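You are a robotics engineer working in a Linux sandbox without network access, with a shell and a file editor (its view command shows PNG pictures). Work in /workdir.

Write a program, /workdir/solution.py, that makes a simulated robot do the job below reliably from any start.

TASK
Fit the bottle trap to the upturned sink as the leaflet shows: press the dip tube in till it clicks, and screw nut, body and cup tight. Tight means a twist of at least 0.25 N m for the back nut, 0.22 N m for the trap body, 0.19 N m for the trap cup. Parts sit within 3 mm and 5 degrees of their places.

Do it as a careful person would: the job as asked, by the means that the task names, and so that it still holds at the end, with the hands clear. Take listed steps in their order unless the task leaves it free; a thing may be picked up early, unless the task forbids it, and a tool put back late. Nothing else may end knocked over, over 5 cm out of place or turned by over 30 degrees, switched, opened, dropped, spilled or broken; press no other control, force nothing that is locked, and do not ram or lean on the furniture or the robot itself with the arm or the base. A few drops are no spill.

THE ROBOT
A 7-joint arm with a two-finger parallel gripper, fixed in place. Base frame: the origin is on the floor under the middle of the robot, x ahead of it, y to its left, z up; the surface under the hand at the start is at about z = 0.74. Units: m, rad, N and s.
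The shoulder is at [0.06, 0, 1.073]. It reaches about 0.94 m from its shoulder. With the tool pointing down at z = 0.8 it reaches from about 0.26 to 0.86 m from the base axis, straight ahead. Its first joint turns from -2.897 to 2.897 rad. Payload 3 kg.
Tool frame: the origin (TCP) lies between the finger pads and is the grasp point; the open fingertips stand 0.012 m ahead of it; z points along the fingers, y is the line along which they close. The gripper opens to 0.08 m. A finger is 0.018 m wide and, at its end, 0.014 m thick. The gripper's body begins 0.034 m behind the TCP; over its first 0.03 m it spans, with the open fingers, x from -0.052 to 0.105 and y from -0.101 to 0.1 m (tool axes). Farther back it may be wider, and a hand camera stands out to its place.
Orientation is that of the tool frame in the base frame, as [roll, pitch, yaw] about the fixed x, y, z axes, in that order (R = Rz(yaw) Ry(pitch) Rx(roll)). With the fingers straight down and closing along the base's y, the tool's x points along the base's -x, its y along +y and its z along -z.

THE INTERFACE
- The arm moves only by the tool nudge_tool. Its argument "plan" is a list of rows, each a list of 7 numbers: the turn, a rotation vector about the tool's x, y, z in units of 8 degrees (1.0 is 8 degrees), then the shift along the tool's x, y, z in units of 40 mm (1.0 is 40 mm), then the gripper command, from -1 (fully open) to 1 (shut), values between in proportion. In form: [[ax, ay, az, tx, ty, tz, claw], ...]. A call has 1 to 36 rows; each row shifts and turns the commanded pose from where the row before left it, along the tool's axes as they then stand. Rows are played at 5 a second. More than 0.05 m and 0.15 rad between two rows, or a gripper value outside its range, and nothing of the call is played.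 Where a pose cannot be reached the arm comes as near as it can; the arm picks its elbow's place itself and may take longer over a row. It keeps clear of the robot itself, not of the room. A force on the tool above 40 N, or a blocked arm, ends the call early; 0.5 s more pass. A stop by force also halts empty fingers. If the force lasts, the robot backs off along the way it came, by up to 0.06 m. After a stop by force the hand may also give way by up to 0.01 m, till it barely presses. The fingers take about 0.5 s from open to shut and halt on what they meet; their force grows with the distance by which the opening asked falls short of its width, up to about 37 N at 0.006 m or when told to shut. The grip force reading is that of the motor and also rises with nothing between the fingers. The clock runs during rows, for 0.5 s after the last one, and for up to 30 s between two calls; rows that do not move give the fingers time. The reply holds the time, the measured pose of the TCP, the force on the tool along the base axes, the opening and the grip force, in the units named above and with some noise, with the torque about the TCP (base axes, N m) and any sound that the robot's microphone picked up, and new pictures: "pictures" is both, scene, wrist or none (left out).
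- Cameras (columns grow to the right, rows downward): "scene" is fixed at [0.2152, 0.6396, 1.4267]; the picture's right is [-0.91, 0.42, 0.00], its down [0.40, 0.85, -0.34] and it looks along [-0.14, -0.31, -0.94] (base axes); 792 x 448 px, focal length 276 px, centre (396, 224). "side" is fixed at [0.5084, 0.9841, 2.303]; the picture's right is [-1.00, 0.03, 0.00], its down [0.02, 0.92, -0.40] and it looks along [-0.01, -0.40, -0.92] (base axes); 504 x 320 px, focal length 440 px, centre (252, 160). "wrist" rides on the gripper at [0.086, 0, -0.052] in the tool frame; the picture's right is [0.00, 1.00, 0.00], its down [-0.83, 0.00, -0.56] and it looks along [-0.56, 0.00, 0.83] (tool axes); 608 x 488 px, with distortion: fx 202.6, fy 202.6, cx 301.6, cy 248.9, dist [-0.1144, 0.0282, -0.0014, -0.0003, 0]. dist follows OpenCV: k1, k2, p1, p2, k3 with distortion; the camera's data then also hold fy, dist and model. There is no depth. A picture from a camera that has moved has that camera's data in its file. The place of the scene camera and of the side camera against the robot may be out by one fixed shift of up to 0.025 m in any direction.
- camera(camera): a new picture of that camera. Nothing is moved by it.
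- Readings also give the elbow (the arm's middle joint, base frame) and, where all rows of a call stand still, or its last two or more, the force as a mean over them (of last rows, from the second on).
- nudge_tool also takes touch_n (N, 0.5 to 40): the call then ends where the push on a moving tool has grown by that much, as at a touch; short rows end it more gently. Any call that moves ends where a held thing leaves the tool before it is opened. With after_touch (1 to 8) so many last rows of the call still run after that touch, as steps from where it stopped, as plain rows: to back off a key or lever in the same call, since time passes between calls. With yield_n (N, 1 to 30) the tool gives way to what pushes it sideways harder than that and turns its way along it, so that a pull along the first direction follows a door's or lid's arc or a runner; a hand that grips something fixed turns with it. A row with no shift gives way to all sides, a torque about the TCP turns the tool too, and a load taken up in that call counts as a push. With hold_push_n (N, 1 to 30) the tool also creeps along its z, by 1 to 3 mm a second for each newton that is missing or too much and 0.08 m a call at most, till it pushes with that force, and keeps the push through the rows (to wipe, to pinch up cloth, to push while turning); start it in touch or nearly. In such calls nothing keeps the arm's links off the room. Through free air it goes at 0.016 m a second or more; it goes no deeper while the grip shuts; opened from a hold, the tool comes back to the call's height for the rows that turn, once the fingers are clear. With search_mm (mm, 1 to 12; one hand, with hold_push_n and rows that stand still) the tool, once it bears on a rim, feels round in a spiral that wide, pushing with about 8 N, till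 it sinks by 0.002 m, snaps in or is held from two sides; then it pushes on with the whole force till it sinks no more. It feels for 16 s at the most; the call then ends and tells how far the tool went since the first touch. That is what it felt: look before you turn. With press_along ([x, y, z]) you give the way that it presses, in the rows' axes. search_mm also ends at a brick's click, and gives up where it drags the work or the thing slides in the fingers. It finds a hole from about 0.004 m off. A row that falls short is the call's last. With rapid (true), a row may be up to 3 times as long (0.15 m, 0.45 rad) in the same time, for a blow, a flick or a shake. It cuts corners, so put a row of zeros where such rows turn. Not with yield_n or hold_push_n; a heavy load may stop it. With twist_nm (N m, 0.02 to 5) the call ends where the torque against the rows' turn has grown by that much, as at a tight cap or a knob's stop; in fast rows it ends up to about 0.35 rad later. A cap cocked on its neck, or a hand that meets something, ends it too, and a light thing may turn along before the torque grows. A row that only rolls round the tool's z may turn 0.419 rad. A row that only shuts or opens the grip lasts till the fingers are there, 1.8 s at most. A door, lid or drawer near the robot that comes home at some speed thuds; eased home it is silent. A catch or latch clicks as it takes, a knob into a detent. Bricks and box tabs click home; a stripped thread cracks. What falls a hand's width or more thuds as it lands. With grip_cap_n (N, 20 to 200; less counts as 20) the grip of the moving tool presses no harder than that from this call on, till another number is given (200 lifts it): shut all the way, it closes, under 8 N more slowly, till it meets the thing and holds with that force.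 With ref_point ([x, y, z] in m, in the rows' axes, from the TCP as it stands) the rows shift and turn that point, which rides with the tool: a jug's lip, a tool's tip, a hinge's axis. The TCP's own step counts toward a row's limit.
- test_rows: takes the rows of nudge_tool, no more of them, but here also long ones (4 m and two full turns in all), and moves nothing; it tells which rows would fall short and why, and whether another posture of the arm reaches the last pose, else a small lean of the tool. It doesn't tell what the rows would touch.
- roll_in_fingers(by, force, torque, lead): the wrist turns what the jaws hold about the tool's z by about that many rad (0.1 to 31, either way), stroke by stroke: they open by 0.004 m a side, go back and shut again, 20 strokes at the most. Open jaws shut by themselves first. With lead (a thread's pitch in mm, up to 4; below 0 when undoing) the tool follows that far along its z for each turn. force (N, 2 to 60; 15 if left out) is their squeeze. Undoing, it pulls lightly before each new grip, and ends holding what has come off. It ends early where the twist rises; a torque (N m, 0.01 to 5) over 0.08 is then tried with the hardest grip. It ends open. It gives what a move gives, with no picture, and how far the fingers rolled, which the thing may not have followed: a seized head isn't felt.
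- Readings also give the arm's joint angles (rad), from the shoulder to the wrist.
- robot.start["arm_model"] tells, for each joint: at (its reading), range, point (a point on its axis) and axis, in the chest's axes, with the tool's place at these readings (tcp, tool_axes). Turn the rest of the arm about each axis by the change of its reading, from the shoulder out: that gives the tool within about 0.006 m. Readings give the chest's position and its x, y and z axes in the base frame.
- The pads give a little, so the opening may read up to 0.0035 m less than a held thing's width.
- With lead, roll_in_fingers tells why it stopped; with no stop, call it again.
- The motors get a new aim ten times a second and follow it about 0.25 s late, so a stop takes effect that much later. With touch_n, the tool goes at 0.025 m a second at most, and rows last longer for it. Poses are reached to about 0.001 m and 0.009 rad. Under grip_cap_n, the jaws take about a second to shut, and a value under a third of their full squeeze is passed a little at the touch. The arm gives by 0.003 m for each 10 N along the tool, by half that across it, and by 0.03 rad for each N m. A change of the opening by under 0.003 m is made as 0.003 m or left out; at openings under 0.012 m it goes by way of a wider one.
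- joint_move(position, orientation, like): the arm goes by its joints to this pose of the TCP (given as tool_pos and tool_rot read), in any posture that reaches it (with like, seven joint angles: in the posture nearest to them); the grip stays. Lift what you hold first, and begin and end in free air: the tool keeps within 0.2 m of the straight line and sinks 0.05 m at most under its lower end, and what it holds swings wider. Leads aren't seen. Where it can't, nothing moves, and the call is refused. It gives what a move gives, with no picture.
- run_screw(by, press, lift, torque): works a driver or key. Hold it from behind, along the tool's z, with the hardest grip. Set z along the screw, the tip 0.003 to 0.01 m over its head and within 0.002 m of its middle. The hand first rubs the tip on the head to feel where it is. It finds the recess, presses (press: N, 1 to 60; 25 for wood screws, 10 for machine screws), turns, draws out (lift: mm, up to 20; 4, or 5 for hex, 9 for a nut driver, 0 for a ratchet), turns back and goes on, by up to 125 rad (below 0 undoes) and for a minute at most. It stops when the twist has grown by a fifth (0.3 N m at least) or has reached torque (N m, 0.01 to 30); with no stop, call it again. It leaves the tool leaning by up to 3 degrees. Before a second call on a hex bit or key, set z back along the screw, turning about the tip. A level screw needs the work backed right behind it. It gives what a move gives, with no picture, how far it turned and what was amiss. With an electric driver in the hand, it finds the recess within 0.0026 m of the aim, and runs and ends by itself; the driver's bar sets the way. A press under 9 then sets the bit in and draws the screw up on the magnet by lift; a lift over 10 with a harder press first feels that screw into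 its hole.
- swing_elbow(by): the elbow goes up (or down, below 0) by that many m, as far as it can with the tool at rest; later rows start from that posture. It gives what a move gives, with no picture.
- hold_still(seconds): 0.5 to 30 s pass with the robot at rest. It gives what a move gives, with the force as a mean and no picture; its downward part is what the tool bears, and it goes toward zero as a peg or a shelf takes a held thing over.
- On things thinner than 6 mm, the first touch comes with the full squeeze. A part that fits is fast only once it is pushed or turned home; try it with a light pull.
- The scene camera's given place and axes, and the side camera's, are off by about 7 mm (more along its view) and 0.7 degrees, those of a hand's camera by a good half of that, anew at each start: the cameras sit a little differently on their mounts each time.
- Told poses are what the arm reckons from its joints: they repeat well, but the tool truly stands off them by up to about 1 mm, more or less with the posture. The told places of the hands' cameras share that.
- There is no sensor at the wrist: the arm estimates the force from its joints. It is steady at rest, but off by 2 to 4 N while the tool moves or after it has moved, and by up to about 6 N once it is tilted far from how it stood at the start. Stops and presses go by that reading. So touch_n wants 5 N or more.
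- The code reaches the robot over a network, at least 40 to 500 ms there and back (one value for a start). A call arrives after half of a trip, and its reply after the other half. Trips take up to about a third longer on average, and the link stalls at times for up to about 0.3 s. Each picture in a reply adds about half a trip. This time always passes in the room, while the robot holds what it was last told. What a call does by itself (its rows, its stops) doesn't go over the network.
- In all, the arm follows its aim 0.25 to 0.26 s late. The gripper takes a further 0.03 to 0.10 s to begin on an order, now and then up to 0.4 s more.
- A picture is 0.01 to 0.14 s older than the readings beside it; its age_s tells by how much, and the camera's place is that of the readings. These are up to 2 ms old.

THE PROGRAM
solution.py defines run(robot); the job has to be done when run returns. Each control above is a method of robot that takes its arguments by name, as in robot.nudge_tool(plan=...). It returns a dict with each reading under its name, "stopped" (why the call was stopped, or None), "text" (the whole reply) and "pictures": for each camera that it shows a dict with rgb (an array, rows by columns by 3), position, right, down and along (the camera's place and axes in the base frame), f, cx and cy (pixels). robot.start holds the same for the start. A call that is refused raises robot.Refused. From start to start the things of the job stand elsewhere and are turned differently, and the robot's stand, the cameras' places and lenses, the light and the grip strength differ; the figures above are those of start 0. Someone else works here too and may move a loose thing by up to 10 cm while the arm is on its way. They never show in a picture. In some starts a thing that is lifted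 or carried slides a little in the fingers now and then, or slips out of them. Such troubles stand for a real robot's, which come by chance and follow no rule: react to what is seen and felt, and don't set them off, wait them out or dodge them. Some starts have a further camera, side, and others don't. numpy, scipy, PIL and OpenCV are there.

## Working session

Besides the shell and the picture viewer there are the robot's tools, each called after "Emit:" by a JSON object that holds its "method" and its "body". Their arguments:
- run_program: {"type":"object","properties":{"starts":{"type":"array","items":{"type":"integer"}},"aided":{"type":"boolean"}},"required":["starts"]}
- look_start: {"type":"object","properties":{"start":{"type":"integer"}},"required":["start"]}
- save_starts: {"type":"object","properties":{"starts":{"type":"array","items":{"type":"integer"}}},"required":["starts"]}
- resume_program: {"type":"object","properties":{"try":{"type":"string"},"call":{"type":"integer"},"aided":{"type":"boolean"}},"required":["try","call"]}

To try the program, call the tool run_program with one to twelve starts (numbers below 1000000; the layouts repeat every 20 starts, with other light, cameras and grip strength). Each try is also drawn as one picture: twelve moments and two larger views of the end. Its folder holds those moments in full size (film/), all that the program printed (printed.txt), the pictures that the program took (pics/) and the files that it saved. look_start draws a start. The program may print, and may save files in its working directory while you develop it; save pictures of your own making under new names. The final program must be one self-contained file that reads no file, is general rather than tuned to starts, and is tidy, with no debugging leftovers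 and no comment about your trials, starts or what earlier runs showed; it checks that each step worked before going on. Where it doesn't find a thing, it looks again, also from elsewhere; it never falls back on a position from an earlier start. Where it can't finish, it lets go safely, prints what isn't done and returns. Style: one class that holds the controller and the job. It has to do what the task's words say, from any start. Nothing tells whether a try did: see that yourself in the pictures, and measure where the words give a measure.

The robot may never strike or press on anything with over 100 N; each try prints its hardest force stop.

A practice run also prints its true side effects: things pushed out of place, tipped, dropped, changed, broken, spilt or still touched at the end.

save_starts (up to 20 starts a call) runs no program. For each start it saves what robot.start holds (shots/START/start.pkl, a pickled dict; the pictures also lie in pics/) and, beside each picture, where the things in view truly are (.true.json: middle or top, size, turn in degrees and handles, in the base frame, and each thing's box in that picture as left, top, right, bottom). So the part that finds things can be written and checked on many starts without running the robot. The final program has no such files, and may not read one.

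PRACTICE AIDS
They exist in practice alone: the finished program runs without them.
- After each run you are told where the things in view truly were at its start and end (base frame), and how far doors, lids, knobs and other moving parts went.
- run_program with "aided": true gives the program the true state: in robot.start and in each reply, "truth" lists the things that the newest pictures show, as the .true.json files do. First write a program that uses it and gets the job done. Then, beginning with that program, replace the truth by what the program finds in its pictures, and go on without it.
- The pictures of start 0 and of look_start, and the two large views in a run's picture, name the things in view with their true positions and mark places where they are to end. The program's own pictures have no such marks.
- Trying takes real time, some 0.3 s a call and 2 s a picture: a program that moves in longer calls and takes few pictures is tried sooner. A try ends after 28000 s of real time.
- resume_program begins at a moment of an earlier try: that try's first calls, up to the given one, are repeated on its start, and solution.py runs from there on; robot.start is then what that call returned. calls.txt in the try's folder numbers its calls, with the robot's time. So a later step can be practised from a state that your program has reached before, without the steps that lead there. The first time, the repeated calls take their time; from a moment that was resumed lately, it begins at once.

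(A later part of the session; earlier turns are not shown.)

```bash
cd /workdir; cat src/40_finding.py src/50_arm.py src/60_looking.py
```

```text
    # ------------------------------------------------------------------ finding things

    def chart(self, views, centre, half, height):
        """The pictures' tints laid onto a level plane around a centre, known things left out."""
        line = np.arange(-half, half, 3 * MM)
        cells = np.stack(np.broadcast_arrays(centre[0] + line, centre[1] + line[:, None], height), -1)
        total, count = np.zeros(cells.shape, np.float32), np.zeros(cells.shape[:2], np.float32)
        for view in views:
            free = np.ones(view.tint.shape[:2], np.float32)
            for name in self.others(*BOARDS):
                skin = place(self.things[name], self.shapes[name].skin[::3])
                skin = skin[local(view.tool @ self.mount, skin)[:, 2] > 0.02]
                if len(skin):
                    outline = np.clip(self.project(view, skin), -300, 900).astype(np.int32)
                    cv2.fillConvexPoly(free, cv2.convexHull(outline), 0)
            uv = self.project(view, cells)
            weight = sample(free, uv) * self.in_sight(view, cells)
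            weight /= (np.linalg.norm(cells - (view.tool @ self.mount)[:3, 3], axis=-1) / 0.3) ** 6
            total += sample(view.tint, uv) * weight[..., None]
            count += weight
        return cells, total / np.maximum(count, 1e-9)[..., None], count > 1e-9

    @staticmethod
    def likeness(name, tint):
        usual, spread, _ = LOOKS[name]
        return np.exp(-0.5 * (((tint - usual) / spread) ** 2).sum(-1))

    def patches(self, name, views, centre, half):
        """Places that have the colour of a thing, the likeliest first."""
        height = TABLE + 134 * MM if name == 'sink' else BOARD + min(self.shapes[name].centre[2], 20 * MM)
        cells, tint, seen = self.chart(views, centre, half, height)
        grey = np.clip(tint[..., 0] * 60 + 128, 0, 255).astype(np.uint8)
        tint[..., 0] -= (cv2.medianBlur(grey, 51) - 128.0) / 60 * (name != 'sink')
        like, size = self.likeness(name, tint) * seen, LOOKS[name][2] / 3
        like = ndimage.gaussian_filter(like, 0.8 * size) - 0.7 * ndimage.gaussian_filter(like, 2.2 * size)
        peaks = (like == ndimage.maximum_filter(like, 15)) & (like > 0.02)
        return cells[peaks][np.argsort(-like[peaks])]

    @staticmethod
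    def attitudes(name):
        """The ways in which a part may be turned at rest, in groups."""
        def spun(R, count, span=2 * np.pi):
            return [turn(Z * span * k / count) @ R for k in range(count)]

        def leaning(ways, angle):
            return ways + [turn(heading(k * np.pi / 4) * angle * DEG) @ R for k in range(8) for R in ways]

        upright, flipped, lying = np.eye(3), turn(np.pi * X), turn(np.pi / 2 * X)
        if name == 'nut':
            return [leaning(spun(R, 3, np.pi / 3), 20) for R in (upright, flipped)]
        if name == 'gasket':
            return [leaning([R], 22) for R in (upright, flipped)]
        if name == 'body':
            return [spun(lying, 30) + spun(lying.T, 30), spun(upright, 18) + spun(flipped, 12)]
        if name == 'tube':
            return [spun(lying, 24, np.pi) + [upright]]
        if name == 'cup':
            return [[upright], [flipped], spun(lying, 18)]
        return [leaning([upright], 15)]

    def resting(self, name, R, spot):
        """The pose of a thing that is turned by R and has been let down onto the boards or the table at a spot."""
        shape = self.shapes[name]
        T = pose(spot * [1, 1, 0] - R @ shape.centre * [1, 1, 0], R)
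        skin = place(T, shape.skin[::3])
        support = np.full(len(skin), TABLE)
        for board in set(BOARDS) & set(self.things):
            over = (np.abs(local(self.things[board], skin)[:, :2]) < (0.128, 0.143)).all(1)
            support[over] = BOARD if name in PARTS else TABLE
        return shifted(T, Z * (support - skin[:, 2]).max())

    def sweep(self, name, views, guesses, shifts, hiders=()):
        """Tries each guessed pose at all shifts and returns them at their best places, the best first."""
        found = []
        for T in guesses:
            total = np.zeros(len(shifts))
            for view in views:
                points, tangents, _, count = self.contour(view, name, T, hiders)
                some = np.linspace(0, len(points) - 1, min(len(points), 70)).astype(int)
                if len(points) > max(0.12 * count, 10):
                    _, normals = self.trace(view, points[some], tangents[some])
                    total += self.agreement(view.haze, self.project(view, points[some] + shifts[:, None]), normals).mean(1)
            found.append((total.max(), shifted(T, shifts[total.argmax()])))
        return [T for _, T in sorted(found, key=lambda item: -item[0])]

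    def colour_share(self, name, T, views, hiders=()):
        """How much of a part's visible skin has the part's tint."""
        shape, shares = self.shapes[name], [0.0]
        skin = shape.skin[::max(len(shape.skin) // 300, 1)]
        for view in views:
            sight = unit(local(T, (view.tool @ self.mount)[:3, 3]) - skin)
            rays = skin[:, None] + sight[:, None] * np.geomspace(1.5 * MM, 2 * shape.radius, 16)[:, None]
            points = place(T, skin[shape.distance(rays).min(1) > 0.5 * MM])
            points = points[self.in_sight(view, points) & self.unhidden(view, points, hiders)]
            if len(points) > 10:
                off = (sample(view.tint, self.project(view, points)) - LOOKS[name][0]) / LOOKS[name][1]
                shares.append(np.mean(np.linalg.norm(off * [0.5, 1, 1], axis=1) < 2))
        return max(shares)

    def merit(self, name, T, views, showing=0.75):
        """How well a part at pose T explains the pictures, by edges and colour, and fits among the other things."""
        others = self.others(name, self.held)
        sunk = -self.gap(place(T, self.shapes[name].skin[::5]), others, 0).min()
        unusual = name in ('nut', 'gasket', 'cup') and T[2, 2] < 0
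        return (self.score(name, T, views, others, showing) * min(self.colour_share(name, T, views, others) / 0.6, 1)
                * np.interp(sunk, (4 * MM, 12 * MM), (1, 0.3)) * (0.9 if unusual else 1))

    def match(self, name, views, spot, half):
        """The best pose of a loose part near a spot, with its merit."""
        guesses = [self.things[name]] if name in self.things else []
        for group in self.attitudes(name):
            guesses += self.sweep(name, views, [self.resting(name, R, spot) for R in group], level_grid(half, 3 * MM))[:3]
        poses = [self.fit(name, T, views, [6 * MM] * 3 + [0.2] * 3, self.others(name, *BOARDS)) for T in guesses]
        return max(((self.merit(name, T, views), T) for T in poses), key=lambda item: item[0])

    def candidates(self, name, views, centre, half):
        """Poses that a loose part may have anywhere in a region, with their merits, the best first."""
        found = []
        for spot in self.patches(name, views, centre, half)[:12 if name == 'tube' else 5]:
            found.append(self.match(name, views, spot, 36 * MM if name in ('body', 'tube') else 18 * MM))
            if found[-1][0] > SURE[name] + 0.22:
                break
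        return sorted(found, key=lambda item: -item[0])

    def seek(self, name, views, centre, half):
        return next(iter(self.candidates(name, views, centre, half)), (0, None))

    def spot_sink(self, view):
        """The sink's best pose in one picture of the table, found by its dark bore, with its score."""
        best = (0, None)
        for spot in self.patches('sink', [view], view.tool[:3, 3], 0.6)[:8]:
            T = self.sweep('sink', [view], [pose([*spot[:2], TABLE])], level_grid(15 * MM, 3 * MM))[0]
            T = self.fit('sink', T, [view], SLIDING)
            best = max(best, (self.score('sink', T, [view]), T), key=lambda item: item[0])
        return best

    def spot_furniture(self, views):
        """Finds the boards on both sides of the sink and the leaflet behind it."""
        sink = self.things['sink'][:3, 3]
        row = bearing(sink) - np.pi / 2
        for name, sides in (('ring board', (np.pi, 0)), ('peg board', (0, np.pi)), ('leaflet', (np.pi / 2,))):
            guesses = [pose(sink + 0.33 * heading(row + side), turn(Z * (row + yaw)))
                       for side in sides for yaw in np.arange(-36, 37, 4) * DEG]
            poses = [self.fit(name, T, views, SWIVELLING, ['sink'])
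                     for T in self.sweep(name, views, guesses, level_grid(0.16, 8 * MM))[:6]]
            poses = [T for T in poses if all(np.linalg.norm((T - other)[:3, 3]) > 0.2 for other in self.things.values())]
            self.things[name] = max(poses, key=lambda T: self.score(name, T, views, ['sink']))

    # ------------------------------------------------------------------ arm and hand

    def chain(self, postures):
        """The tool's places and axes, and the joints' points and axes, for rows of joint angles."""
        R, t = np.tile(np.eye(3), (len(postures), 1, 1)), np.zeros((len(postures), 3))
        points, ways = [], []
        for point, axis, change in zip(self.joint_points, self.joint_axes, (postures - self.joint_zero).T):
            points.append(R @ point + t)
            ways.append(R @ axis)
            R = R @ turn(change[:, None] * axis)
            t = points[-1] - R @ point
        return R @ self.tool_zero[:3, 3] + t, R @ self.tool_zero[:3, :3], np.stack(points, 1), np.stack(ways, 1)

    def solve(self, T, postures):
        """Draws rows of joint angles toward a tool pose; returns those that get there."""
        for count in range(44):
            p, R, points, ways = self.chain(postures)
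            error = np.hstack([T[:3, 3] - p, 0.3 * turn_of(T[:3, :3] @ R.transpose(0, 2, 1))])
            if np.abs(error).max() < 1e-4:
                break
            J = np.concatenate([np.cross(ways, p[:, None] - points), 0.3 * ways], 2)
            relax = postures * [0, 0, -0.3, 0, -0.1, 0, 0] * (count < 14)
            rest = error - (relax[:, None] @ J)[:, 0]
            step = relax + (J @ np.linalg.solve(J.transpose(0, 2, 1) @ J + 4e-4 * np.eye(6), rest[..., None]))[..., 0]
            step /= np.maximum(np.abs(step).max(1, keepdims=True) / 0.4, 1)
            postures = np.clip(postures + step, np.maximum(self.joint_low + 0.1, [-9, -9, -9, 0.62, -9, -9, -9]),
                               self.joint_high - 0.1)
        return postures[np.linalg.norm(error, axis=1) < 0.5 * MM]

    def strain(self, postures):
        """Small for postures that are far from the joints' ends and have the elbow up."""
        share = (2 * postures - self.joint_low - self.joint_high) / (self.joint_high - self.joint_low)
        return (share ** 6).sum(-1) + 0.3 * postures[..., 2] ** 2 + 0.05 * postures[..., 4] ** 2

    def within_reach(self, T):
        return np.linalg.norm(place(T, -0.21 * Z) - self.joint_points[1]) < 0.81

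    def posture(self, T):
        """The easiest joint angles for a tool pose that keep the arm off things, or None."""
        if not self.within_reach(T):
            return None
        facing = bearing(T[:3, 3] - self.joint_points[0])
        postures = self.solve(T, np.array([(facing, 0.5, 0, 1.9, fifth, 0.7, seventh)
                                           for fifth in (-1.2, 0, 1.2) for seventh in (-2.8, -0.8, 1.2)]))
        postures = [q for q in postures[np.argsort(self.strain(postures))] if self.arm_room(q[None]) > 0]
        return postures[0] if postures else None

    def arm_room(self, postures):
        """The least gap between the wrist or forearm and the things."""
        _, _, points, ways = self.chain(postures)
        flange, wrist, elbow = points[:, 6], points[:, 5], points[:, 3]
        balls = [flange - ways[:, 6] * back for back in (0.02, 0.07, 0.12)]
        balls += [wrist + (elbow - wrist) * share for share in (0, 0.2, 0.4, 0.6)]
        return (self.gap(np.array(balls), self.others(self.held), 0.1).T - ([0.075] + [0.066] * 6)).min()

    def room(self, T, opening, ignore=(), load=None):
        """The least gap (up to 40 mm) between the things and the hand at a tool pose, with a part in it if given."""
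        points, need = hand_skin(opening)
        names = self.others(self.held, *ignore)
        gap = (self.gap(place(T, points), names, 0.045) - need).min()
        if load is not None:
            gap = min(gap, self.gap(place(T @ load, self.shapes[self.held].skin[::5]), names, 0.045).min())
        return min(gap, 0.04)

    def call(self, control, aim, **arguments):
        """Works a control that is to end at a commanded pose; returns whether a stop that was asked for ended it."""
        self.reading = getattr(self.robot, control)(**arguments)
        self.sounds += str(self.reading.get('heard') or '')
        stop = self.reading['stopped'] or ''
        if 'measured one' in stop:
            aim = self.tool
        elif stop or 'hold_push_n' in arguments:
            way = unit((aim - self.aim)[:3, 3]) if stop else aim[:3, 2]
            aim = shifted(aim, way * (way @ (self.tool - aim)[:3, 3]))
        miss = np.linalg.inv(aim) @ self.tool
        astray = np.linalg.norm(miss[:3, 3]) > 4 * MM or np.linalg.norm(turn_of(miss[:3, :3])) > 0.06
        self.aim = self.tool if astray else aim
        if stop and 'asked' not in stop:
            raise RuntimeError(stop)
        return bool(stop)

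    def play(self, steps, **options):
        """Plays (turn, shift) steps in the tool's axes; returns whether a stop that was asked for ended them."""
        claw = float(np.clip(1 - self.opening / 0.04, -1, 1))
        for first in range(0, len(steps), 36):
            aim, plan = self.aim, []
            for spin, shift in steps[first:first + 36]:
                aim = aim @ pose(shift, turn(spin))
                plan.append([*(spin / (8 * DEG)).tolist(), *(shift / (40 * MM)).tolist(), claw])
            if self.call('nudge_tool', aim, plan=plan, **options):
                return True
        return False

    def move(self, goal, pace=20 * MM, **options):
        """Moves the tool straight to a pose, by `pace` a row."""
        spin, shift = turn_of(self.aim[:3, :3].T @ goal[:3, :3]), local(self.aim, goal[:3, 3])
        count = int(max(np.linalg.norm(shift) / pace, np.linalg.norm(spin) / 0.14)) + 1
        return self.play([(spin / count, shift / count @ turn(spin * k / count)) for k in range(count)], **options)

    def rise(self, height, pace=20 * MM, **options):
        return self.move(shifted(self.aim, Z * height), pace, **options)

    def withdraw(self, distance=APPROACH):
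        self.move(self.aim @ pose(-distance * Z), 8 * MM)

    def roll(self, angle, pace, lead_in=0, **options):
        count = int(abs(angle) / pace) + 1
        return self.play([STILL] * lead_in + [(Z * angle / count, np.zeros(3))] * count, **options)

    def push(self, *forces):
        """Presses along the tool with each force in turn; a push is also best taken off in this way."""
        for force in forces:
            self.play([STILL] * 7, hold_push_n=force)

    def grip(self, opening):
        self.opening = min(opening, 0.08)
        self.play([STILL])

    def route(self, goal, posture, height):
        """A way to a tool pose that crosses at a height: the two poses up there and the second's joint angles."""
        ends = []
        for T, q in ((self.tool, self.joints), (goal, posture)):
            lift = max(height - T[2, 3], 0)
            tops = (shifted(T, lift * share * (Z - inward * heading(bearing(T[:3, 3]))))
                    for share in (1, 0.6, 0.3, 0) for inward in (0, 0.25, 0.6))
            reached = ((top, q[None] if np.allclose(top, T) else self.solve(top, q[None])) for top in tops)
            ends.append(next((T, top, found[0]) for top, found in reached if len(found)))
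        for T, top, _ in ends:
            need = min(self.room(T, self.opening, load=self.load) - 2 * MM, 8 * MM)
            if any(self.room(shifted(T, (top - T)[:3, 3] * share), self.opening, load=self.load) < need
                   for share in np.linspace(0, 1, int((top - T)[2, 3] / 0.02) + 2)[1:]):
                return None
        (_, first, start), (_, second, end) = ends
        postures = np.linspace(start, end, int(np.abs(end - start).max() / 0.05) + 3)
        places, turns, _, _ = self.chain(postures)
        if (self.arm_room(postures) < 0.01
                or any(self.room(pose(p, R), self.opening, load=self.load) < 0.022 for p, R in zip(places, turns))):
            return None
        return first, second, postures

    def cross(self, goal):
        """Goes up, over and down to a tool pose, as low as the things allow; returns whether there was a way."""
        posture = self.posture(goal)
        if posture is None:
            raise RuntimeError('a pose is out of reach')
        for lifts_left in (2, 1, 0):
            heights = np.arange(min(self.tool[2, 3], goal[2, 3]), 1.25, 0.03)
            route = next(filter(None, (self.route(goal, posture, height) for height in heights)), None)
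            if route is None:
                return False
            first, second, postures = route
            if first[2, 3] < self.tool[2, 3] + 2 * MM:
                break
            self.move(first, 30 * MM)
            if not lifts_left or np.abs(self.joints - postures[0]).max() < 0.25:
                break
        self.swing(second, postures)
        if not np.allclose(second, goal):
            self.move(goal, 25 * MM)
        return True

    def travel(self, goal):
        """Goes through free air to a tool pose, by way of a high and easy one if need be."""
        facing = bearing(self.tool[:3, 3])
        high = pose(0.45 * heading(facing) + 1.17 * Z, self.downward(facing))
        if not (self.cross(goal) or self.cross(high) and self.cross(goal)):
            raise RuntimeError('there is no free way')

    def swing(self, goal, postures):
        """Goes by the joints along postures to a pose, in halves where the whole way is refused."""
        try:
            self.call('joint_move', goal, position=goal[:3, 3].tolist(), like=postures[-1].tolist(),
                      orientation=Rotation.from_matrix(goal[:3, :3]).as_euler('xyz').tolist())
        except self.robot.Refused:
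            if len(postures) < 5:
                self.move(goal, 30 * MM)
                return
            middle = len(postures) // 2
            p, R, _, _ = self.chain(postures[middle:middle + 1])
            self.swing(pose(p[0], R[0]), postures[:middle + 1])
            self.swing(goal, postures[middle:])

    # ------------------------------------------------------------------ looking

    def picture(self):
        self.play([STILL], pictures='wrist')
        return self.develop(self.reading['pictures']['wrist'])

    @staticmethod
    def downward(facing, lean=0.0):
        """The tool pointing down with its camera looking along a bearing, leaning that way."""
        return turn(heading(facing - np.pi / 2) * lean) @ axes(-Z, -heading(facing))

    def look_from(self, target, choices):
        """A picture from the first (side, lean, distance, angle off the camera's axis) that the arm can take."""
        for side, lean, distance, off in choices:
            R = self.downward(bearing(target) + side, lean)
            sight = R @ self.mount[:3, :3] @ [0, -np.sin(off), np.cos(off)]
            T = pose(target - sight * distance - R @ self.mount[:3, 3], R)
            if self.room(T, self.opening, load=self.load) > 0.02 and self.posture(T) is not None:
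                self.travel(T)
                return [self.picture()]
        return []

    def look_at(self, target, distance, sides=(0.7, -0.7), lean=0.1):
        """Pictures of a place from several sides."""
        views = []
        for side in sides if self.joints[6] < 0 else sides[::-1]:
            views += self.look_from(target, [(side * share, lean + more, distance + back, 0.17)
                                             for back in (0, 0.04, 0.1) for share in (1, 0.6, 0.3)
                                             for more in (0, 0.2, 0.4)])
        if not views:
            raise RuntimeError('a place cannot be looked at')
        return views

    def survey(self):
        """Finds the sink, calibrates the wrist camera on it, and finds the boards, the leaflet and the parts."""
        facing = bearing(self.tool[:3, 3])
        for side in (0, -0.6, -1.2, 0.6, -1.8, 1.2):
            self.travel(pose(0.45 * heading(facing + side) + 1.2 * Z, self.downward(facing + side)))
            score, T = self.spot_sink(self.picture())
            if score > 0.45:
                break
        else:
            raise RuntimeError('the sink is not to be seen')
        self.things['sink'] = T
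        facing, reach = bearing(T[:3, 3]), np.linalg.norm(T[:2, 3])
        for side, further in ((0.55, 0.08), (-0.55, 0.08), (0, -0.03)):
            self.travel(pose((reach + further) * heading(facing + side) + 1.13 * Z, self.downward(facing + side)))
            self.overview.append(self.picture())
        self.things['sink'] = self.fit('sink', T, self.overview, SLIDING, spreads=(8, 6, 4, 3, 2))
        self.spot_furniture(self.overview)

        views = self.overview[-1:]
        for choice in ((0.3, 0.4, 0.12, -0.1), (1.5, 0.1, 0.2, 0.3), (2.9, -0.2, 0.25, 0.2), (0, 0, 0.13, 0.1),
                       (-1.5, 0.1, 0.12, 0), (-1.9, -0.3, 0.14, 0.5)):
            views += self.look_from(self.things['sink'][:3, 3] + 134 * MM * Z, [choice])
        self.things['sink'] = self.fit('sink', self.things['sink'], views, SLIDING,
                                       spreads=(8, 6, 4, 3, 2, 1.5, 1, 1), calibrate=True)

        for board, names in (('peg board', ('body', 'cup', 'tube')), ('ring board', PARTS[3::-1])):
            views = self.look_at(self.things[board][:3, 3] + 0.03 * heading(facing), 0.3, lean=0)
            self.things[board] = self.fit(board, self.things[board], views, SWIVELLING, spreads=(6, 4, 3, 2, 1, 1))
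            for name in names:
                merit, T = self.seek(name, views, self.things[board][:3, 3], 0.24)
                if merit > SURE[name]:
                    self.things[name] = T

    def centre(self, name):
        return place(self.things[name], self.shapes[name].centre)

    def note_pose(self, name, T):
        """Records a loose part's pose, not sunk into its support; of the tube's two ends, the same stays its bottom."""
        sunk = -self.gap(place(T, self.shapes[name].skin), set(BOARDS) & set(self.things), 0).min()
        T = shifted(T, Z * np.clip(sunk, 0, 2 * MM))
        if name == 'tube' and name in self.things:
            old = self.things[name]
            if old[:3, 2] @ T[:3, 2] < 0:
                T = T @ TUBE_FLIP
            if np.linalg.norm(T[:3, 3] - old[:3, 3]) > 0.04:
                self.chamfers = [None, None]
        self.things[name] = T

    def confirm_loose(self, name, spot):
        """Looks closely for a part near a spot and at its neighbours; returns whether it is there."""
        views = self.look_at(spot, 0.2)
        merit, T = self.match(name, views, spot, 24 * MM)
        if merit < SURE[name]:
            return False
        if np.linalg.norm(place(T, self.shapes[name].centre) - spot) > 0.03:
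            views += self.look_at(place(T, self.shapes[name].centre), 0.2, (0.2,))
        self.note_pose(name, self.fit(name, T, views, [3 * MM] * 3 + [0.1] * 3, self.others(name, *BOARDS),
                                      (1.5, 1, 1)))
        for other in set(PARTS) & set(self.others(name, *self.stacked)):
            if np.linalg.norm(self.centre(other) - spot) < 0.15:
                self.recheck(other, views)
        return True

    def recheck(self, name, views):
        """Follows a neighbour that may have been shifted."""
        T = self.fit(name, self.things[name], views, [3 * MM] * 3 + [0.1] * 3, self.others(name, *BOARDS), (2, 1.5, 1))
        merit = self.merit(name, T, views)
        if merit < SURE[name]:
            old, spot = self.things[name], self.centre(name)
            del self.things[name]
            merit, T = self.seek(name, views, spot, 0.14)
            self.things[name] = old
        if merit > SURE[name]:
            self.note_pose(name, T)

    def locate(self, name):
        """Finds a loose part: where it last was, then around there, then all over the table."""
        if name in self.things and self.confirm_loose(name, self.centre(name)):
            return
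        sink = self.things['sink'][:3, 3]
        regions = [self.things[board][:3, 3] for board in BOARDS][::1 if name in PARTS[:4] else -1]
        regions.append(sink)
        if name in self.things:
            regions.insert(0, self.centre(name))
            del self.things[name]
        if name == 'tube':
            self.chamfers = [None, None]
        for distance, sides in ((0.3, (0.7, -0.7)), (0.42, (1.5, 0, -1.5))):
            for region in regions:
                views = self.look_at(region * [1, 1, 0] + BOARD * Z, distance, sides, lean=0)
                for merit, T in self.candidates(name, views, region, 0.8 * distance)[:3]:
                    if merit > 0.7 * SURE[name] and self.confirm_loose(name, place(T, self.shapes[name].centre)):
                        return
        raise RuntimeError(f'the {name} is not to be found')

    def shift_sink(self, T):
        change = T[:3, 3] - self.things['sink'][:3, 3]
        for name in ['sink'] + self.stacked:
            self.things[name] = shifted(self.things[name], change)

    def track_sink(self, views):
        """Follows the sink and what is on it; returns whether it is about where it was."""
        old, hiders = self.things['sink'], self.others('sink', 'leaflet', *BOARDS)
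        T = self.fit('sink', old, views, SLIDING, hiders, (4, 3, 2, 1, 1))
        if self.score('sink', T, views, hiders, 0.2) < SURE['sink']:
            return False
        self.shift_sink(T)
        return True

    def locate_sink(self):
        """Finds the sink again from high up, after it has been moved."""
        for sides in ((0.6, -0.6), (1.4, 0, -1.4)):
            views = self.look_at(self.things['sink'][:3, 3] + 0.1 * Z, 0.38, sides, lean=0)
            self.shift_sink(self.sweep('sink', views, [self.things['sink']], level_grid(0.14, 4 * MM))[0])
            if self.track_sink(views):
                return
        raise RuntimeError('the sink is not to be seen')

    def check_load(self, view):
        """Measures how the held part sits between the fingers."""
        name = self.held
        shape = f'held {name}' if f'held {name}' in self.shapes else name
        views = [SimpleNamespace(**{**vars(view), 'tool': np.eye(4)})]
        steady = self.fit(shape, self.load, views, (1 * MM, 0.1 * MM, 0.15 * MM, 0.003, 0.01, 0.02))
        score = self.score(shape, steady, views, showing=0.4)
        pitched = [pose(R=turn(Y * angle)) @ self.load for angle in np.arange(-30, 31, 3) * DEG]
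        slid = [self.fit(shape, T, views, (5 * MM, 0.2 * MM, 5 * MM, 0.02, 0.1, 0.05))
                for T in [self.load] + self.sweep(shape, views, pitched, level_grid(12 * MM, MM)[:, [0, 2, 1]])[:3]]
        best, T = max(((self.score(shape, T, views, showing=0.4), T) for T in slid), key=lambda item: item[0])
        self.load = T if best > score + 0.04 else steady
        self.things[name] = view.tool @ self.load
        if max(best, score) < SURE[name] or self.colour_share(name, self.load, views) < 0.3:
            raise RuntimeError(f'the {name} is not in the hand')
```

```bash
cd /workdir; cat src/70_handling.py src/80_job.py src/90_run.py
```

```text
    # ------------------------------------------------------------------ picking and putting down

    @staticmethod
    def grasp(yaw, slant, height):
        """A tool pose in a part's frame: closing along `yaw`, slanted from the part's axis, at a height on it."""
        return pose(height * Z, turn(heading(yaw) * slant) @ axes(-Z, heading(yaw + np.pi / 2)))

    def grasps(self, name, T, kind):
        """Grasps of a kind on a part at pose T, as (cost, grasp, width, skew), the cheapest first.

        'fitting' and 'righting' grasps take the part by its top end; 'across' is square to its axis.
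        A skewed grasp turns the part about the vertical as the fingers close.
        """
        width, _, lows = GRIPS[name]
        level = bearing(np.cross(Z, T[2, :3]))
        yaws = np.arange(6) * np.pi / 3 if name == 'nut' else level + np.arange(90) * 4 * DEG
        if kind == 'across':
            spots = ACROSS.get(name, [(self.shapes[name].centre[2] / MM, width)])
            choices = [(0.25 * i + abs(angle - 90) / 40 + abs(skew) / 12, slant, height, across, skew)
                       for i, (height, across) in enumerate(spots) for angle in range(50, 131, 10)
                       for slant in (angle, -angle) for skew in (SKEWS if name == 'tube' else (0,))]
        else:
            slants = FITTING_SLANTS.get(name, RING_SLANTS) if kind == 'fitting' else RIGHTING_SLANTS
            choices = [(i + min(abs(abs(slant) - abs(slants[0])) / 12, 2.5), slant,
                        low + 12 * np.cos(slant * DEG) + 9 * abs(np.sin(slant * DEG)), width, 0)
                       for i, low in enumerate(lows) for slant in slants]
        found = []
        for cost, slant, height, width, skew in choices:
            backs = (0,) if abs(slant) < 32 else (3, 6, 8.5) if name == 'tube' else (0, 3, 6)
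            for yaw in yaws:
                G = self.grasp(yaw, slant * DEG, height * MM) @ pose(SEAL_WALL * Y * (name == 'seal'))
                rise = T[2, :3] @ G[:3, :3]
                if rise[2] < -np.cos(52 * DEG) and self.within_reach(self.swivelled(T, G, skew * DEG) @ G):
                    askew = 3 * abs(rise[1]) * (len(backs) > 1)
                    found += [(cost + 0.012 * back ** 2 + askew, G @ pose(-back * MM * Z), width * MM, skew * DEG)
                              for back in backs]
        return sorted(found, key=lambda item: item[0])

    @staticmethod
    def swivelled(T, G, angle):
        """A part's pose T, turned about the vertical through a grasp on it."""
        R, pivot = turn(Z * angle), place(T, G[2, 3] * Z)
        return pose(pivot - R @ pivot, R) @ T

    def crowding(self, name, T, width, opening):
        """A cost for how close the hand comes to things on its way into a grasp; infinite if it would touch."""
        cost = 0
        for back, gape, ignore in ((0, opening, ()), (0, width, (name,)),
                                   (12 * MM, opening, ()), (24 * MM, opening, ()), (APPROACH, opening, ())):
            points, need = hand_skin(round(gape, 4))
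            gaps = self.gap(place(T, points - back * Z), self.others(self.held, *ignore), 0.012) - need
            if gaps.min() < -0.4 * MM:
                return np.inf
            cost += (np.maximum(1 - gaps / (6 * MM), 0) ** 2).sum() / 12
        return cost

    def plan_grasp(self, name, kind):
        """The best grasp of a kind on a part where it is, or None."""
        T, best, least = self.things[name], None, np.inf
        for cost, G, width, skew in self.grasps(name, T, kind):
            if cost > least - 0.15:
                break
            turned = self.swivelled(T, G, skew)
            tool, span = turned @ G, width / np.cos(skew) + 18 * MM * abs(np.tan(skew))
            crowding, opening = min((self.crowding(name, tool, width, opening), opening)
                                    for opening in np.minimum([span + 16 * MM, span + 9 * MM], 0.08))
            if cost + crowding > least - 0.15 or crowding == np.inf:
                continue
            if skew and self.gap(place(turned, self.shapes[name].skin), self.others(name), 0).min() < -2.5 * MM:
                continue
            posture = self.posture(tool)
            if posture is not None and self.posture(tool @ pose(-APPROACH * Z)) is not None:
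                total = cost + crowding + self.strain(posture)
                if total < least:
                    best, least = SimpleNamespace(cost=total, grasp=G, width=width, opening=opening, skew=skew), total
        return best

    def pick(self, name, plan):
        """Takes a part by a planned grasp, lifts it clear and sees that it is in the hand."""
        G = plan.grasp
        self.grip(plan.opening)
        self.travel(self.swivelled(self.things[name], G, plan.skew) @ G @ pose(-APPROACH * Z))
        views, hiders = [self.picture()], self.others(name, *BOARDS)
        T = self.fit(name, self.things[name], views, (1.5 * MM, 1.5 * MM, 0.1 * MM, 0.002, 0.002, 0.005), hiders)
        if (self.merit(name, T, views, 0.15) < 0.8 * SURE[name]
                or np.linalg.norm((T - self.things[name])[:3, 3]) > 5 * MM):
            raise RuntimeError(f'the {name} is not where it was')
        self.things[name], T = T, self.swivelled(T, G, plan.skew)
        goal = T @ G
        if self.move(goal @ pose(-4 * MM * Z), 3 * MM, touch_n=8) or self.move(goal, MM, touch_n=8):
            if local(self.tool, goal[:3, 3])[2] > 2 * MM:
                self.withdraw()
                raise RuntimeError(f'the fingers met something beside the {name}')
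            self.withdraw(0.8 * MM)
        self.grip(GRIPS[name][1] * MM)
        if name == 'gasket':
            self.shapes['held gasket'] = squashed(self.shapes[name], self.reading['opening'] / plan.width)
            spin = pose(R=turn(Z * (bearing(G[:3, 1]) - np.pi / 2)))
            T, G = T @ spin, spin.T @ G
        elif not -5 * MM < self.reading['opening'] - plan.width < 5 * MM + 0.01 * abs(plan.skew):
            self.grip(plan.opening)
            self.withdraw()
            raise RuntimeError(f'the fingers missed the {name}')
        self.held, self.load = name, np.linalg.inv(G)
        self.load[[0, 2], 3] = (np.linalg.inv(self.tool) @ T)[[0, 2], 3]
        self.rise(max(TABLE + (HEIGHTS[name][0] + 20) * MM - T[2, 3], 0.02) if self.near_axis(name) else 0.04, 8 * MM)
        self.check_load(self.picture())

    def release(self, extra=12 * MM):
        self.things[self.held] = self.tool @ self.load
        self.held = self.load = None
        self.grip(self.reading['opening'] + extra)

    def free_spots(self):
        """Places on the boards, the roomy and near ones first."""
        spots = np.concatenate([place(self.things[board], level_grid(75 * MM, 25 * MM) + (BOARD - TABLE) * Z)
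                                for board in BOARDS])
        room = np.minimum(self.gap(spots + 0.02 * Z, self.others(self.held, *BOARDS), floor=-1), 0.11)
        cost = (-room + 0.4 * np.maximum(np.abs(np.linalg.norm(spots[:, :2], axis=1) - 0.58) - 0.08, 0)
                + 0.08 * np.linalg.norm(spots - self.tool[:3, 3], axis=1))
        return spots[np.argsort(cost)]

    def plan_rest(self):
        """The tool pose that sets the held part on a free spot: standing if it can be, or else lying."""
        name, unload, width = self.held, np.linalg.inv(self.load), self.reading['opening']
        if name != 'tube' and self.load[2, 2] < -np.cos(72 * DEG):
            R, yaws = np.eye(3), None
        else:
            up = unit(np.cross(Z, X if name == 'body' else unload[:3, 1]))
            R, yaws = axes(up * -np.sign(up @ unload[:3, 2]), -Z).T, (0, 0.5, -0.5, 1, -1, 1.6, -1.6, 2.3, -2.3, np.pi)
        aim = R @ (unload[:3, 2] if abs((R @ unload[:3, 2])[2]) < 0.95 else -unload[:3, 0]) if yaws is None else X
        for spot in self.free_spots()[:40]:
            options = []
            for yaw in yaws or np.arange(-5, 7) * np.pi / 6:
                T = self.resting(name, turn(Z * (bearing(spot) + yaw - bearing(aim))) @ R, spot)
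                skin = place(T, self.shapes[name].skin[::3]) + 6 * MM * Z
                if self.gap(skin, self.others(name), 0.01).min() > 5 * MM:
                    crowding = self.crowding(name, shifted(T, 4 * MM * Z) @ unload, width, width + 0.014)
                    posture = self.posture(T @ unload) if crowding < 3 else None
                    if posture is not None:
                        options.append((crowding + self.strain(posture) + (0.8 if yaws else 0.1) * abs(yaw), T @ unload))
            if options:
                return min(options, key=lambda item: item[0])[1]
        raise RuntimeError(f'there is no room to put the {name} down')

    def put_down(self):
        """Sets the held part on a free spot and draws the hand back."""
        goal = self.plan_rest()
        part = goal @ self.load
        self.travel(shifted(goal, 0.03 * Z))
        self.check_load(self.picture())
        goal = part @ np.linalg.inv(self.load)
        self.move(shifted(goal, 0.025 * Z))
        if not self.move(shifted(goal, 5 * MM * Z), 3 * MM, touch_n=7):
            self.rise(-9 * MM, MM, touch_n=6)
        self.rise(MM)
        self.release()
        self.withdraw()

    def bare_spots(self):
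        """Places where the overview shows nothing but wood, the near ones first."""
        cells, tint, seen = self.chart(self.overview, self.things['sink'][:3, 3], 0.66, TABLE)
        wood = ndimage.binary_closing(seen & (tint[..., 1] - tint[..., 2] > 0.2), iterations=2)
        room = ndimage.distance_transform_edt(wood)[::8, ::8] * 3 * MM
        cells = cells[::8, ::8]
        cost = 0.15 * np.linalg.norm(cells - self.tool[:3, 3], axis=-1) - np.minimum(room, 0.07)
        return cells[room > 0.035][np.argsort(cost[room > 0.035])]

    def chamfer(self, view):
        """Near 1 if the held tube's bottom end shows chamfered against the wood, near 0 if it shows square."""
        hand = SimpleNamespace(**{**vars(view), 'tool': np.linalg.inv(self.load)})
        corner = np.round(self.project(hand, 3 * MM * Z)).astype(int) - 48
        patch = cv2.getRectSubPix(view.warmth, (97, 97), tuple(corner + 48.0)).ravel()
        v, u = np.mgrid[-48:49, -48:49].reshape(2, -1) / 48

        def silhouette(outline, blur, change):
            rings = np.array([(r + change[2]) * heading(a) + z * Z for r, z in outline for a in np.arange(72) * 5 * DEG])
            hull = cv2.convexHull(((self.project(hand, rings * MM) + change[:2] - corner + 0.5) * 8 - 0.5).astype(np.float32))
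            fine = cv2.fillConvexPoly(np.zeros((776, 776), np.uint8), np.round(hull * 16).astype(np.int32), 255, shift=4)
            return cv2.GaussianBlur(cv2.resize(fine / 255.0, (97, 97), interpolation=cv2.INTER_AREA), (0, 0), blur).ravel()

        square, cut, fits = ((13, 0), (13, 50)), ((11.5, 0), (13, 1.5), (13, 50)), []
        for blur in (0.7, 1.0, 1.4, 2.0, 2.8):
            change = np.zeros(3)
            for _ in range(4):
                plain, other = silhouette(square, blur, change), silhouette(cut, blur, change)
                slopes = [silhouette(square, blur, change + step) - silhouette(square, blur, change - step)
                          for step in np.eye(3) / 2]
                rows = np.column_stack([plain, other - plain, *slopes, np.ones_like(u), u, v, plain * u, plain * v])
                rim = ndimage.gaussian_filter((plain * (1 - plain)).reshape(97, 97), 2).ravel() > 0.004
                weights = np.linalg.lstsq(rows[rim], patch[rim], rcond=None)[0]
                change += np.clip(weights[2:5] / weights[0], -1.5, 1.5)
            fits.append((np.std(rows[rim] @ weights - patch[rim]), weights[1] / weights[0]))
        return min(fits)[1]

    def measure_chamfer(self):
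        """Holds the tube's bottom end over bare wood and measures its chamfer."""
        end, eye = self.load[:3, 3], self.mount[:3, 3]
        level = axes(eye - end, self.load[:3, 2]).T
        for spot in self.bare_spots()[:60:3]:
            for yaw in (0, 0.8, -0.8, 1.6, -1.6):
                R = turn(Z * (bearing(spot) + np.pi + yaw)) @ level
                T = pose(spot + 0.11 * Z - R @ end, R)
                if self.room(T, self.opening, load=self.load) > 0.025 and self.posture(T) is not None:
                    self.travel(T)
                    view = self.picture()
                    self.check_load(view)
                    return self.chamfer(view)
        raise RuntimeError('there is no bare wood to see the tube against')

    def flip_tube(self):
        """Takes the tube's other end for its bottom."""
        self.things['tube'] = self.things['tube'] @ TUBE_FLIP
        self.chamfers.reverse()
        if self.held:
            self.load = self.load @ TUBE_FLIP

    def tube_is_right(self):
        """Whether the held tube's free end is the chamfered one."""
        if self.chamfers[0] is None:
            self.chamfers[0] = self.measure_chamfer()
        return self.chamfers[0] > (0.5 if self.chamfers[1] is None else self.chamfers[1])

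    def fetch(self, name):
        """Ends with a part in the hand as it is to be fitted, standing it up or turning it round on the way."""
        for _ in range(5):
            if not (self.near_axis(name) and self.seen_on_stack(name)):
                self.locate(name)
            plan = self.plan_grasp(name, 'fitting')
            if name == 'tube' and self.chamfers == [None, None]:
                self.flip_tube()
                other = self.plan_grasp(name, 'fitting')
                if other and (not plan or other.cost < plan.cost):
                    plan = other
                else:
                    self.flip_tube()
            if plan:
                self.pick(name, plan)
                if name != 'tube' or self.tube_is_right():
                    return
                self.flip_tube()
            else:
                plan = name != 'tube' and self.plan_grasp(name, 'righting') or self.plan_grasp(name, 'across')
                if not plan:
                    raise RuntimeError(f'the {name} cannot be grasped where it lies')
                self.pick(name, plan)
            self.put_down()
        raise RuntimeError(f'the {name} does not come to lie well')

    # ------------------------------------------------------------------ the job

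    def axis(self, height=0.0):
        """The point of the stack's axis at a height (mm) over the table."""
        base = place(self.things['body'], 70 * MM * Z) if 'body' in self.done else self.things['sink'][:3, 3]
        return np.array([base[0], base[1], TABLE + height * MM])

    def near_axis(self, name):
        return name in self.things and np.linalg.norm((self.centre(name) - self.axis())[:2]) < 0.04

    def track_stack(self, views):
        """Follows the sink and the body on it; returns whether they were still about where expected."""
        if not self.track_sink(views):
            self.locate_sink()
            return False
        if 'body' in self.done:
            self.things['body'] = self.fit('body', self.things['body'], views, (MM, MM, 0.1 * MM, 0.002, 0.002, 0.1),
                                           self.others('body', 'leaflet', *BOARDS), (2, 1.5, 1, 1))
        return True

    def seen_on_stack(self, name):
        """Looks for a part on the stack and records its pose; returns whether it is there."""
        rim, _, home = HEIGHTS[name]
        target = home + min(2 * self.shapes[name].centre[2] / MM, 70)
        views = self.look_at(self.axis(target), 0.17, lean=0.2)
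        if not self.track_stack(views):
            views = self.look_at(self.axis(target), 0.17, lean=0.2)
        yaws = {'nut': np.arange(4) * 15, 'body': np.arange(24) * 15}.get(name, [0])
        leans = {'seal': (12, 30, 48), 'washer': (12, 30, 48), 'nut': (15,), 'gasket': (12, 25)}.get(name, ())
        leans = [(X, 0)] + [(heading(k * np.pi / 6), lean * DEG) for lean in leans for k in range(12)]
        guesses = [pose(self.axis(height) + 21 * MM * (1 - np.cos(lean)) * np.cross(hinge, Z),
                        turn(hinge * lean) @ turn(Z * yaw * DEG))
                   for yaw in yaws for hinge, lean in leans for height in np.arange(home, min(rim, home + 50) + 6, 8)
                   if lean < 20 * DEG or height > rim - 16]
        shifts = np.concatenate([level_grid(4 * MM, 2 * MM) + lift * MM * Z for lift in np.arange(-4, 4, 1.5)])
        hiders = self.others(name, 'leaflet', *BOARDS)
        poses = [self.fit(name, T, views, [3 * MM] * 3 + [0.1] * 3, hiders, (2, 1.5, 1, 1))
                 for T in self.sweep(name, views, guesses, shifts, hiders)[:5]]
        merit, T = max(((self.merit(name, T, views, 0.15), T) for T in poses), key=lambda item: item[0])
        if merit > SURE[name]:
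            self.things[name] = T
        return merit > SURE[name]

    def inspect(self, name):
        """Whether a part is seen at home; one that is not even on its way there counts as loose again."""
        seen = self.seen_on_stack(name)
        T, tilt = self.things[name], tilt_of(self.things[name])
        rim, _, home = HEIGHTS[name]
        aside = np.linalg.norm((T[:3, 3] - self.axis())[:2])
        if name in ('seal', 'washer'):
            started = aside < 11 * MM and tilt < 60 * DEG
        else:
            started = aside < 2.5 * MM and tilt < 8 * DEG and (name == 'gasket' or T[2, 3] < self.axis(rim - 2)[2])
        if name in self.stacked:
            self.stacked.remove(name)
        if seen and started:
            self.stacked.append(name)
        return seen and started and tilt < 5 * DEG and T[2, 3] < self.axis(home + 2.2)[2]

    def fitting_turn(self, name):
        """The turn about the axis at which the held part is best set on the stack."""
        options, unload = [], np.linalg.inv(self.load)
        for yaw in np.arange(18) * 20 * DEG:
            T = pose(self.axis(max(HEIGHTS[name][1], 112)), turn(Z * yaw)) @ unload
            room = self.room(T, self.reading['opening'] + 0.012)
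            posture = self.posture(T) if room > -4 * MM else None
            if posture is not None:
                wanted = -2.4 if name in THREADED else 0
                options.append((self.strain(posture) + 0.2 * abs(posture[6] - wanted) - 50 * min(room, 0.01), yaw))
        if not options:
            raise RuntimeError(f'the {name} cannot be brought to the sink as it is held')
        return turn(Z * min(options)[1])

    def hover(self, name):
        """Brings the held part just over the stack, true to its axis; returns its turn about that axis."""
        height, R = HEIGHTS[name][0], None
        for attempt in range(6):
            if R is None:
                R = self.fitting_turn(name)
                self.travel(pose(self.axis(height + 30), R) @ np.linalg.inv(self.load))
            else:
                self.move(pose(self.axis(height + 9), R) @ np.linalg.inv(self.load), 8 * MM)
            view = self.picture()
            self.check_load(view)
            if not self.track_stack([view]):
                R = None
            elif np.linalg.norm(self.things[name][:3, 3] - self.axis(height + 9)) < 2 * MM + 0.5 * MM * attempt:
                return R
        raise RuntimeError(f'the {name} does not come to rest over the sink')

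    def lower(self, height):
        """Lets the held part down till it touches or its bottom is at a height (mm); returns the height reached."""
        def level():
            return ((self.tool @ self.load)[2, 3] - TABLE) / MM

        self.rise((height - level()) * MM, MM, touch_n=6)
        return level()

    def set_on(self, name):
        """Sets the held part on the stack, feeling round for the way where it lands on a rim."""
        rim, entered, _ = HEIGHTS[name]
        R, unload, height = self.hover(name), np.linalg.inv(self.load), rim
        for aside in PROBES:
            self.move(pose(self.axis(height + (6 if name == 'seal' else 3)) + aside, R) @ unload, 3 * MM)
            height = self.lower(entered - 0.5 * (name in LAID_ON) - 3 * (name in THREADED))
            if name in LAID_ON or height < min(entered + 10, (rim + entered) / 2) or name == 'washer' and height < rim - 8:
                break
            self.rise(3.5 * MM)
        else:
            self.rise((rim + 15 - height) * MM, 5 * MM)
            raise RuntimeError(f'the {name} does not find its way')
        self.stacked.append(name)
        if name in THREADED and self.tool[2, 2] < -np.cos(2 * DEG):
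            self.held = None
            return
        self.rise(0.7 * MM)
        self.release(18 * MM if name == 'gasket' else 10 * MM)
        self.withdraw()

    def stand_over(self, height, opening, facing):
        """Brings the tool upright over the stack, its fingertips at a height (mm), true to the axis."""
        self.grip(opening)
        for _ in range(3):
            self.travel(pose(self.axis(height + 12), self.downward(facing)))
            if self.track_stack([self.picture()]):
                break
        self.move(pose(self.axis(height + 12), self.downward(facing)))

    def comb(self, name):
        """Strokes a ring that hangs on the tail down with the fingertips, first nudging its high side off the rim."""
        rim, outward, high = HEIGHTS[name][0], bearing(self.axis()), -heading(bearing(self.things[name][:3, 2]))
        facing = outward + (bearing(high) - outward) % np.pi - np.pi / 2
        if tilt_of(self.things[name]) > 20 * DEG:
            self.stand_over(rim + 24, 0, facing)
            for height, way, pace in ((rim + 36, -12, 10), (rim + 14, -12, 2), (rim + 14, 7, 1.5), (rim + 30, 7, 8)):
                self.move(pose(self.axis(height) + way * MM * high, self.downward(facing)), pace * MM, touch_n=7)
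        self.stand_over(rim + 18, 47 * MM, facing)
        self.rise(self.axis(HEIGHTS[name][2] + 20)[2] - self.tool[2, 3], 1.5 * MM, touch_n=7)
        self.rise(self.axis(160)[2] - self.tool[2, 3], 8 * MM)
        return True

    def press(self, name):
        """Presses the gasket or the tube home with the fingertips; for the tube, returns whether it is fast."""
        top = (place(self.things[name], 2 * self.shapes[name].centre)[2] - TABLE) / MM
        self.stand_over(top + 10, 24 * MM if name == 'gasket' else 12 * MM, bearing(self.axis()))
        self.rise(-20 * MM, MM, touch_n=6)
        self.sounds = ''
        for force in (12, 18, 23) if name == 'gasket' else (12, 18, 23, 27, 30, 30):
            self.push(force)
            if self.clicked():
                break
        self.push(*np.arange(force - 8, 4, -8).tolist(), 2)
        self.rise(0.03, 8 * MM)
        return name == 'gasket' or self.clicked() or self.resists_pull()

    def clicked(self):
        return 'snap' in self.sounds or 'click' in self.sounds

    def resists_pull(self):
        """Tries the tube with a light pull."""
        self.grip(44 * MM)
        self.move(pose(self.axis(HEIGHTS['tube'][2] + 94), self.aim[:3, :3]), 5 * MM)
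        self.grip(0)
        fast = self.rise(8 * MM, 0.5 * MM, touch_n=6)
        self.grip(44 * MM)
        self.rise(0.03, 8 * MM)
        return fast

    def regrip(self, name):
        """Takes a threaded part anew from above, with the wrist wound back."""
        width, _, (low,) = GRIPS[name]
        if self.load is None:
            top = (self.things[name][2, 3] - TABLE + 2 * self.shapes[name].centre[2]) / MM
            self.stand_over(max(top, 134) + 10, (width + 18) * MM, bearing(self.axis()) + 2.6)
        else:
            self.things[name] = self.tool @ self.load
            self.grip((width + 18) * MM)
        T, angle = self.things[name], -2.6 - self.joints[6]
        if name == 'nut':
            angle += (bearing(T[:3, :3].T @ self.tool[:3, 1]) - angle + np.pi / 6) % (np.pi / 3) - np.pi / 6
        self.roll(angle, 0.4)
        bottom = max((T[2, 3] - TABLE) / MM, HEIGHTS[name][2])
        goal = pose(self.axis(bottom + low + 12), axes(-Z, self.aim[:3, 0]))
        if self.move(goal, 3 * MM, **{'touch_n': 8} if self.load is None else {}):
            raise RuntimeError(f'the fingers met the {name}')
        self.grip(0)
        if abs(self.reading['opening'] / MM - width) > 2.5:
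            raise RuntimeError(f'the fingers do not sit well on the {name}')
        self.load = np.linalg.inv(self.tool) @ T

    def tighten(self, name):
        """Turns on in small steps, pressing the sink down; returns whether the twist is well over what is asked."""
        twists, tight = [0.2], False
        while not tight and len(twists) < 40 and (len(twists) < 8 or np.mean(twists[-6:]) > 0.13):
            if self.joints[6] > 1.9:
                self.push(2)
                self.regrip(name)
            self.play([(Z * (0.015 if twists[-1] > 0.25 else 0.03), np.zeros(3))] + [STILL] * 3, hold_push_n=16)
            twists.append(self.reading['ft_torque'][2])
            tight = twists[-1] > 0.7 or min(twists[-2:]) > 0.52 or len(twists) > 12 and min(twists[-12:]) > 0.36
        self.push(2)
        return tight

    def screw(self, name):
        """Screws a part down stroke by stroke; returns whether it came tight."""
        tight, heights = False, []
        while not tight and len(heights) < 14:
            if heights or self.load is None or self.joints[6] > 0:
                self.regrip(name)
            stopped = self.roll(min(STROKE, 1.75 - self.joints[6]), 0.128, 2, hold_push_n=14, twist_nm=0.38)
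            if not stopped:
                self.push(2)
            heights.append(((self.tool @ self.load)[2, 3] - TABLE) / MM)
            stuck = len(heights) > 3 and heights[-4] - heights[-1] < 1.2
            if heights[-1] < HEIGHTS[name][2] + 2.5 and (stopped or stuck):
                tight = self.tighten(name)
            elif stuck:
                break
            elif stopped:
                self.roll(-0.8, 0.128)
        self.things[name], self.load = self.tool @ self.load, None
        self.grip((GRIPS[name][0] + 18) * MM)
        self.rise(0.04, 8 * MM)
        return tight

    def install(self, name):
        """Fits one part, and tries again from a fresh look where something goes wrong."""
        drive = self.screw if name in THREADED else self.comb if name in ('seal', 'washer') else self.press
        for attempt in range(9):
            try:
                if name in self.stacked:
                    self.inspect(name)
                if name not in self.stacked:
                    self.fetch(name)
                    self.set_on(name)
                    if name in ('seal', 'washer', 'gasket') and self.inspect(name) and name != 'gasket':
                        return
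                if name in self.stacked:
                    firm = drive(name)
                    if self.inspect(name):
                        if firm:
                            return
                        if name == 'tube':
                            self.stacked.remove(name)
                            self.chamfers = [-np.inf, 0]
            except (RuntimeError, self.robot.Refused) as trouble:
                print(f'{name}: {trouble}')
                self.let_go()
        raise RuntimeError(f'the {name} could not be fitted')

    def let_go(self):
        """Puts down what the hand holds, opens it and lifts it clear."""
        if self.held and (self.held == 'gasket' or self.reading['opening'] > self.opening + 3 * MM):
            try:
                self.put_down()
            except (RuntimeError, self.robot.Refused) as trouble:
                print(f'{self.held}: {trouble}')
        self.held = self.load = None
        try:
            self.grip(self.reading['opening'] + 14 * MM)
            self.rise(0.04, 8 * MM)
        except (RuntimeError, self.robot.Refused) as trouble:
            print(trouble)

    def run(self):
        try:
            self.survey()
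            for name in PARTS:
                self.install(name)
                self.done.append(name)
                print(f'{name}: fitted')
            self.rise(0.06)
        except (RuntimeError, self.robot.Refused) as trouble:
            print(f'Stopped: {trouble}. Not done: {", ".join(name for name in PARTS if name not in self.done)}.')
            self.let_go()


def run(robot):
    TrapFitter(robot).run()
```

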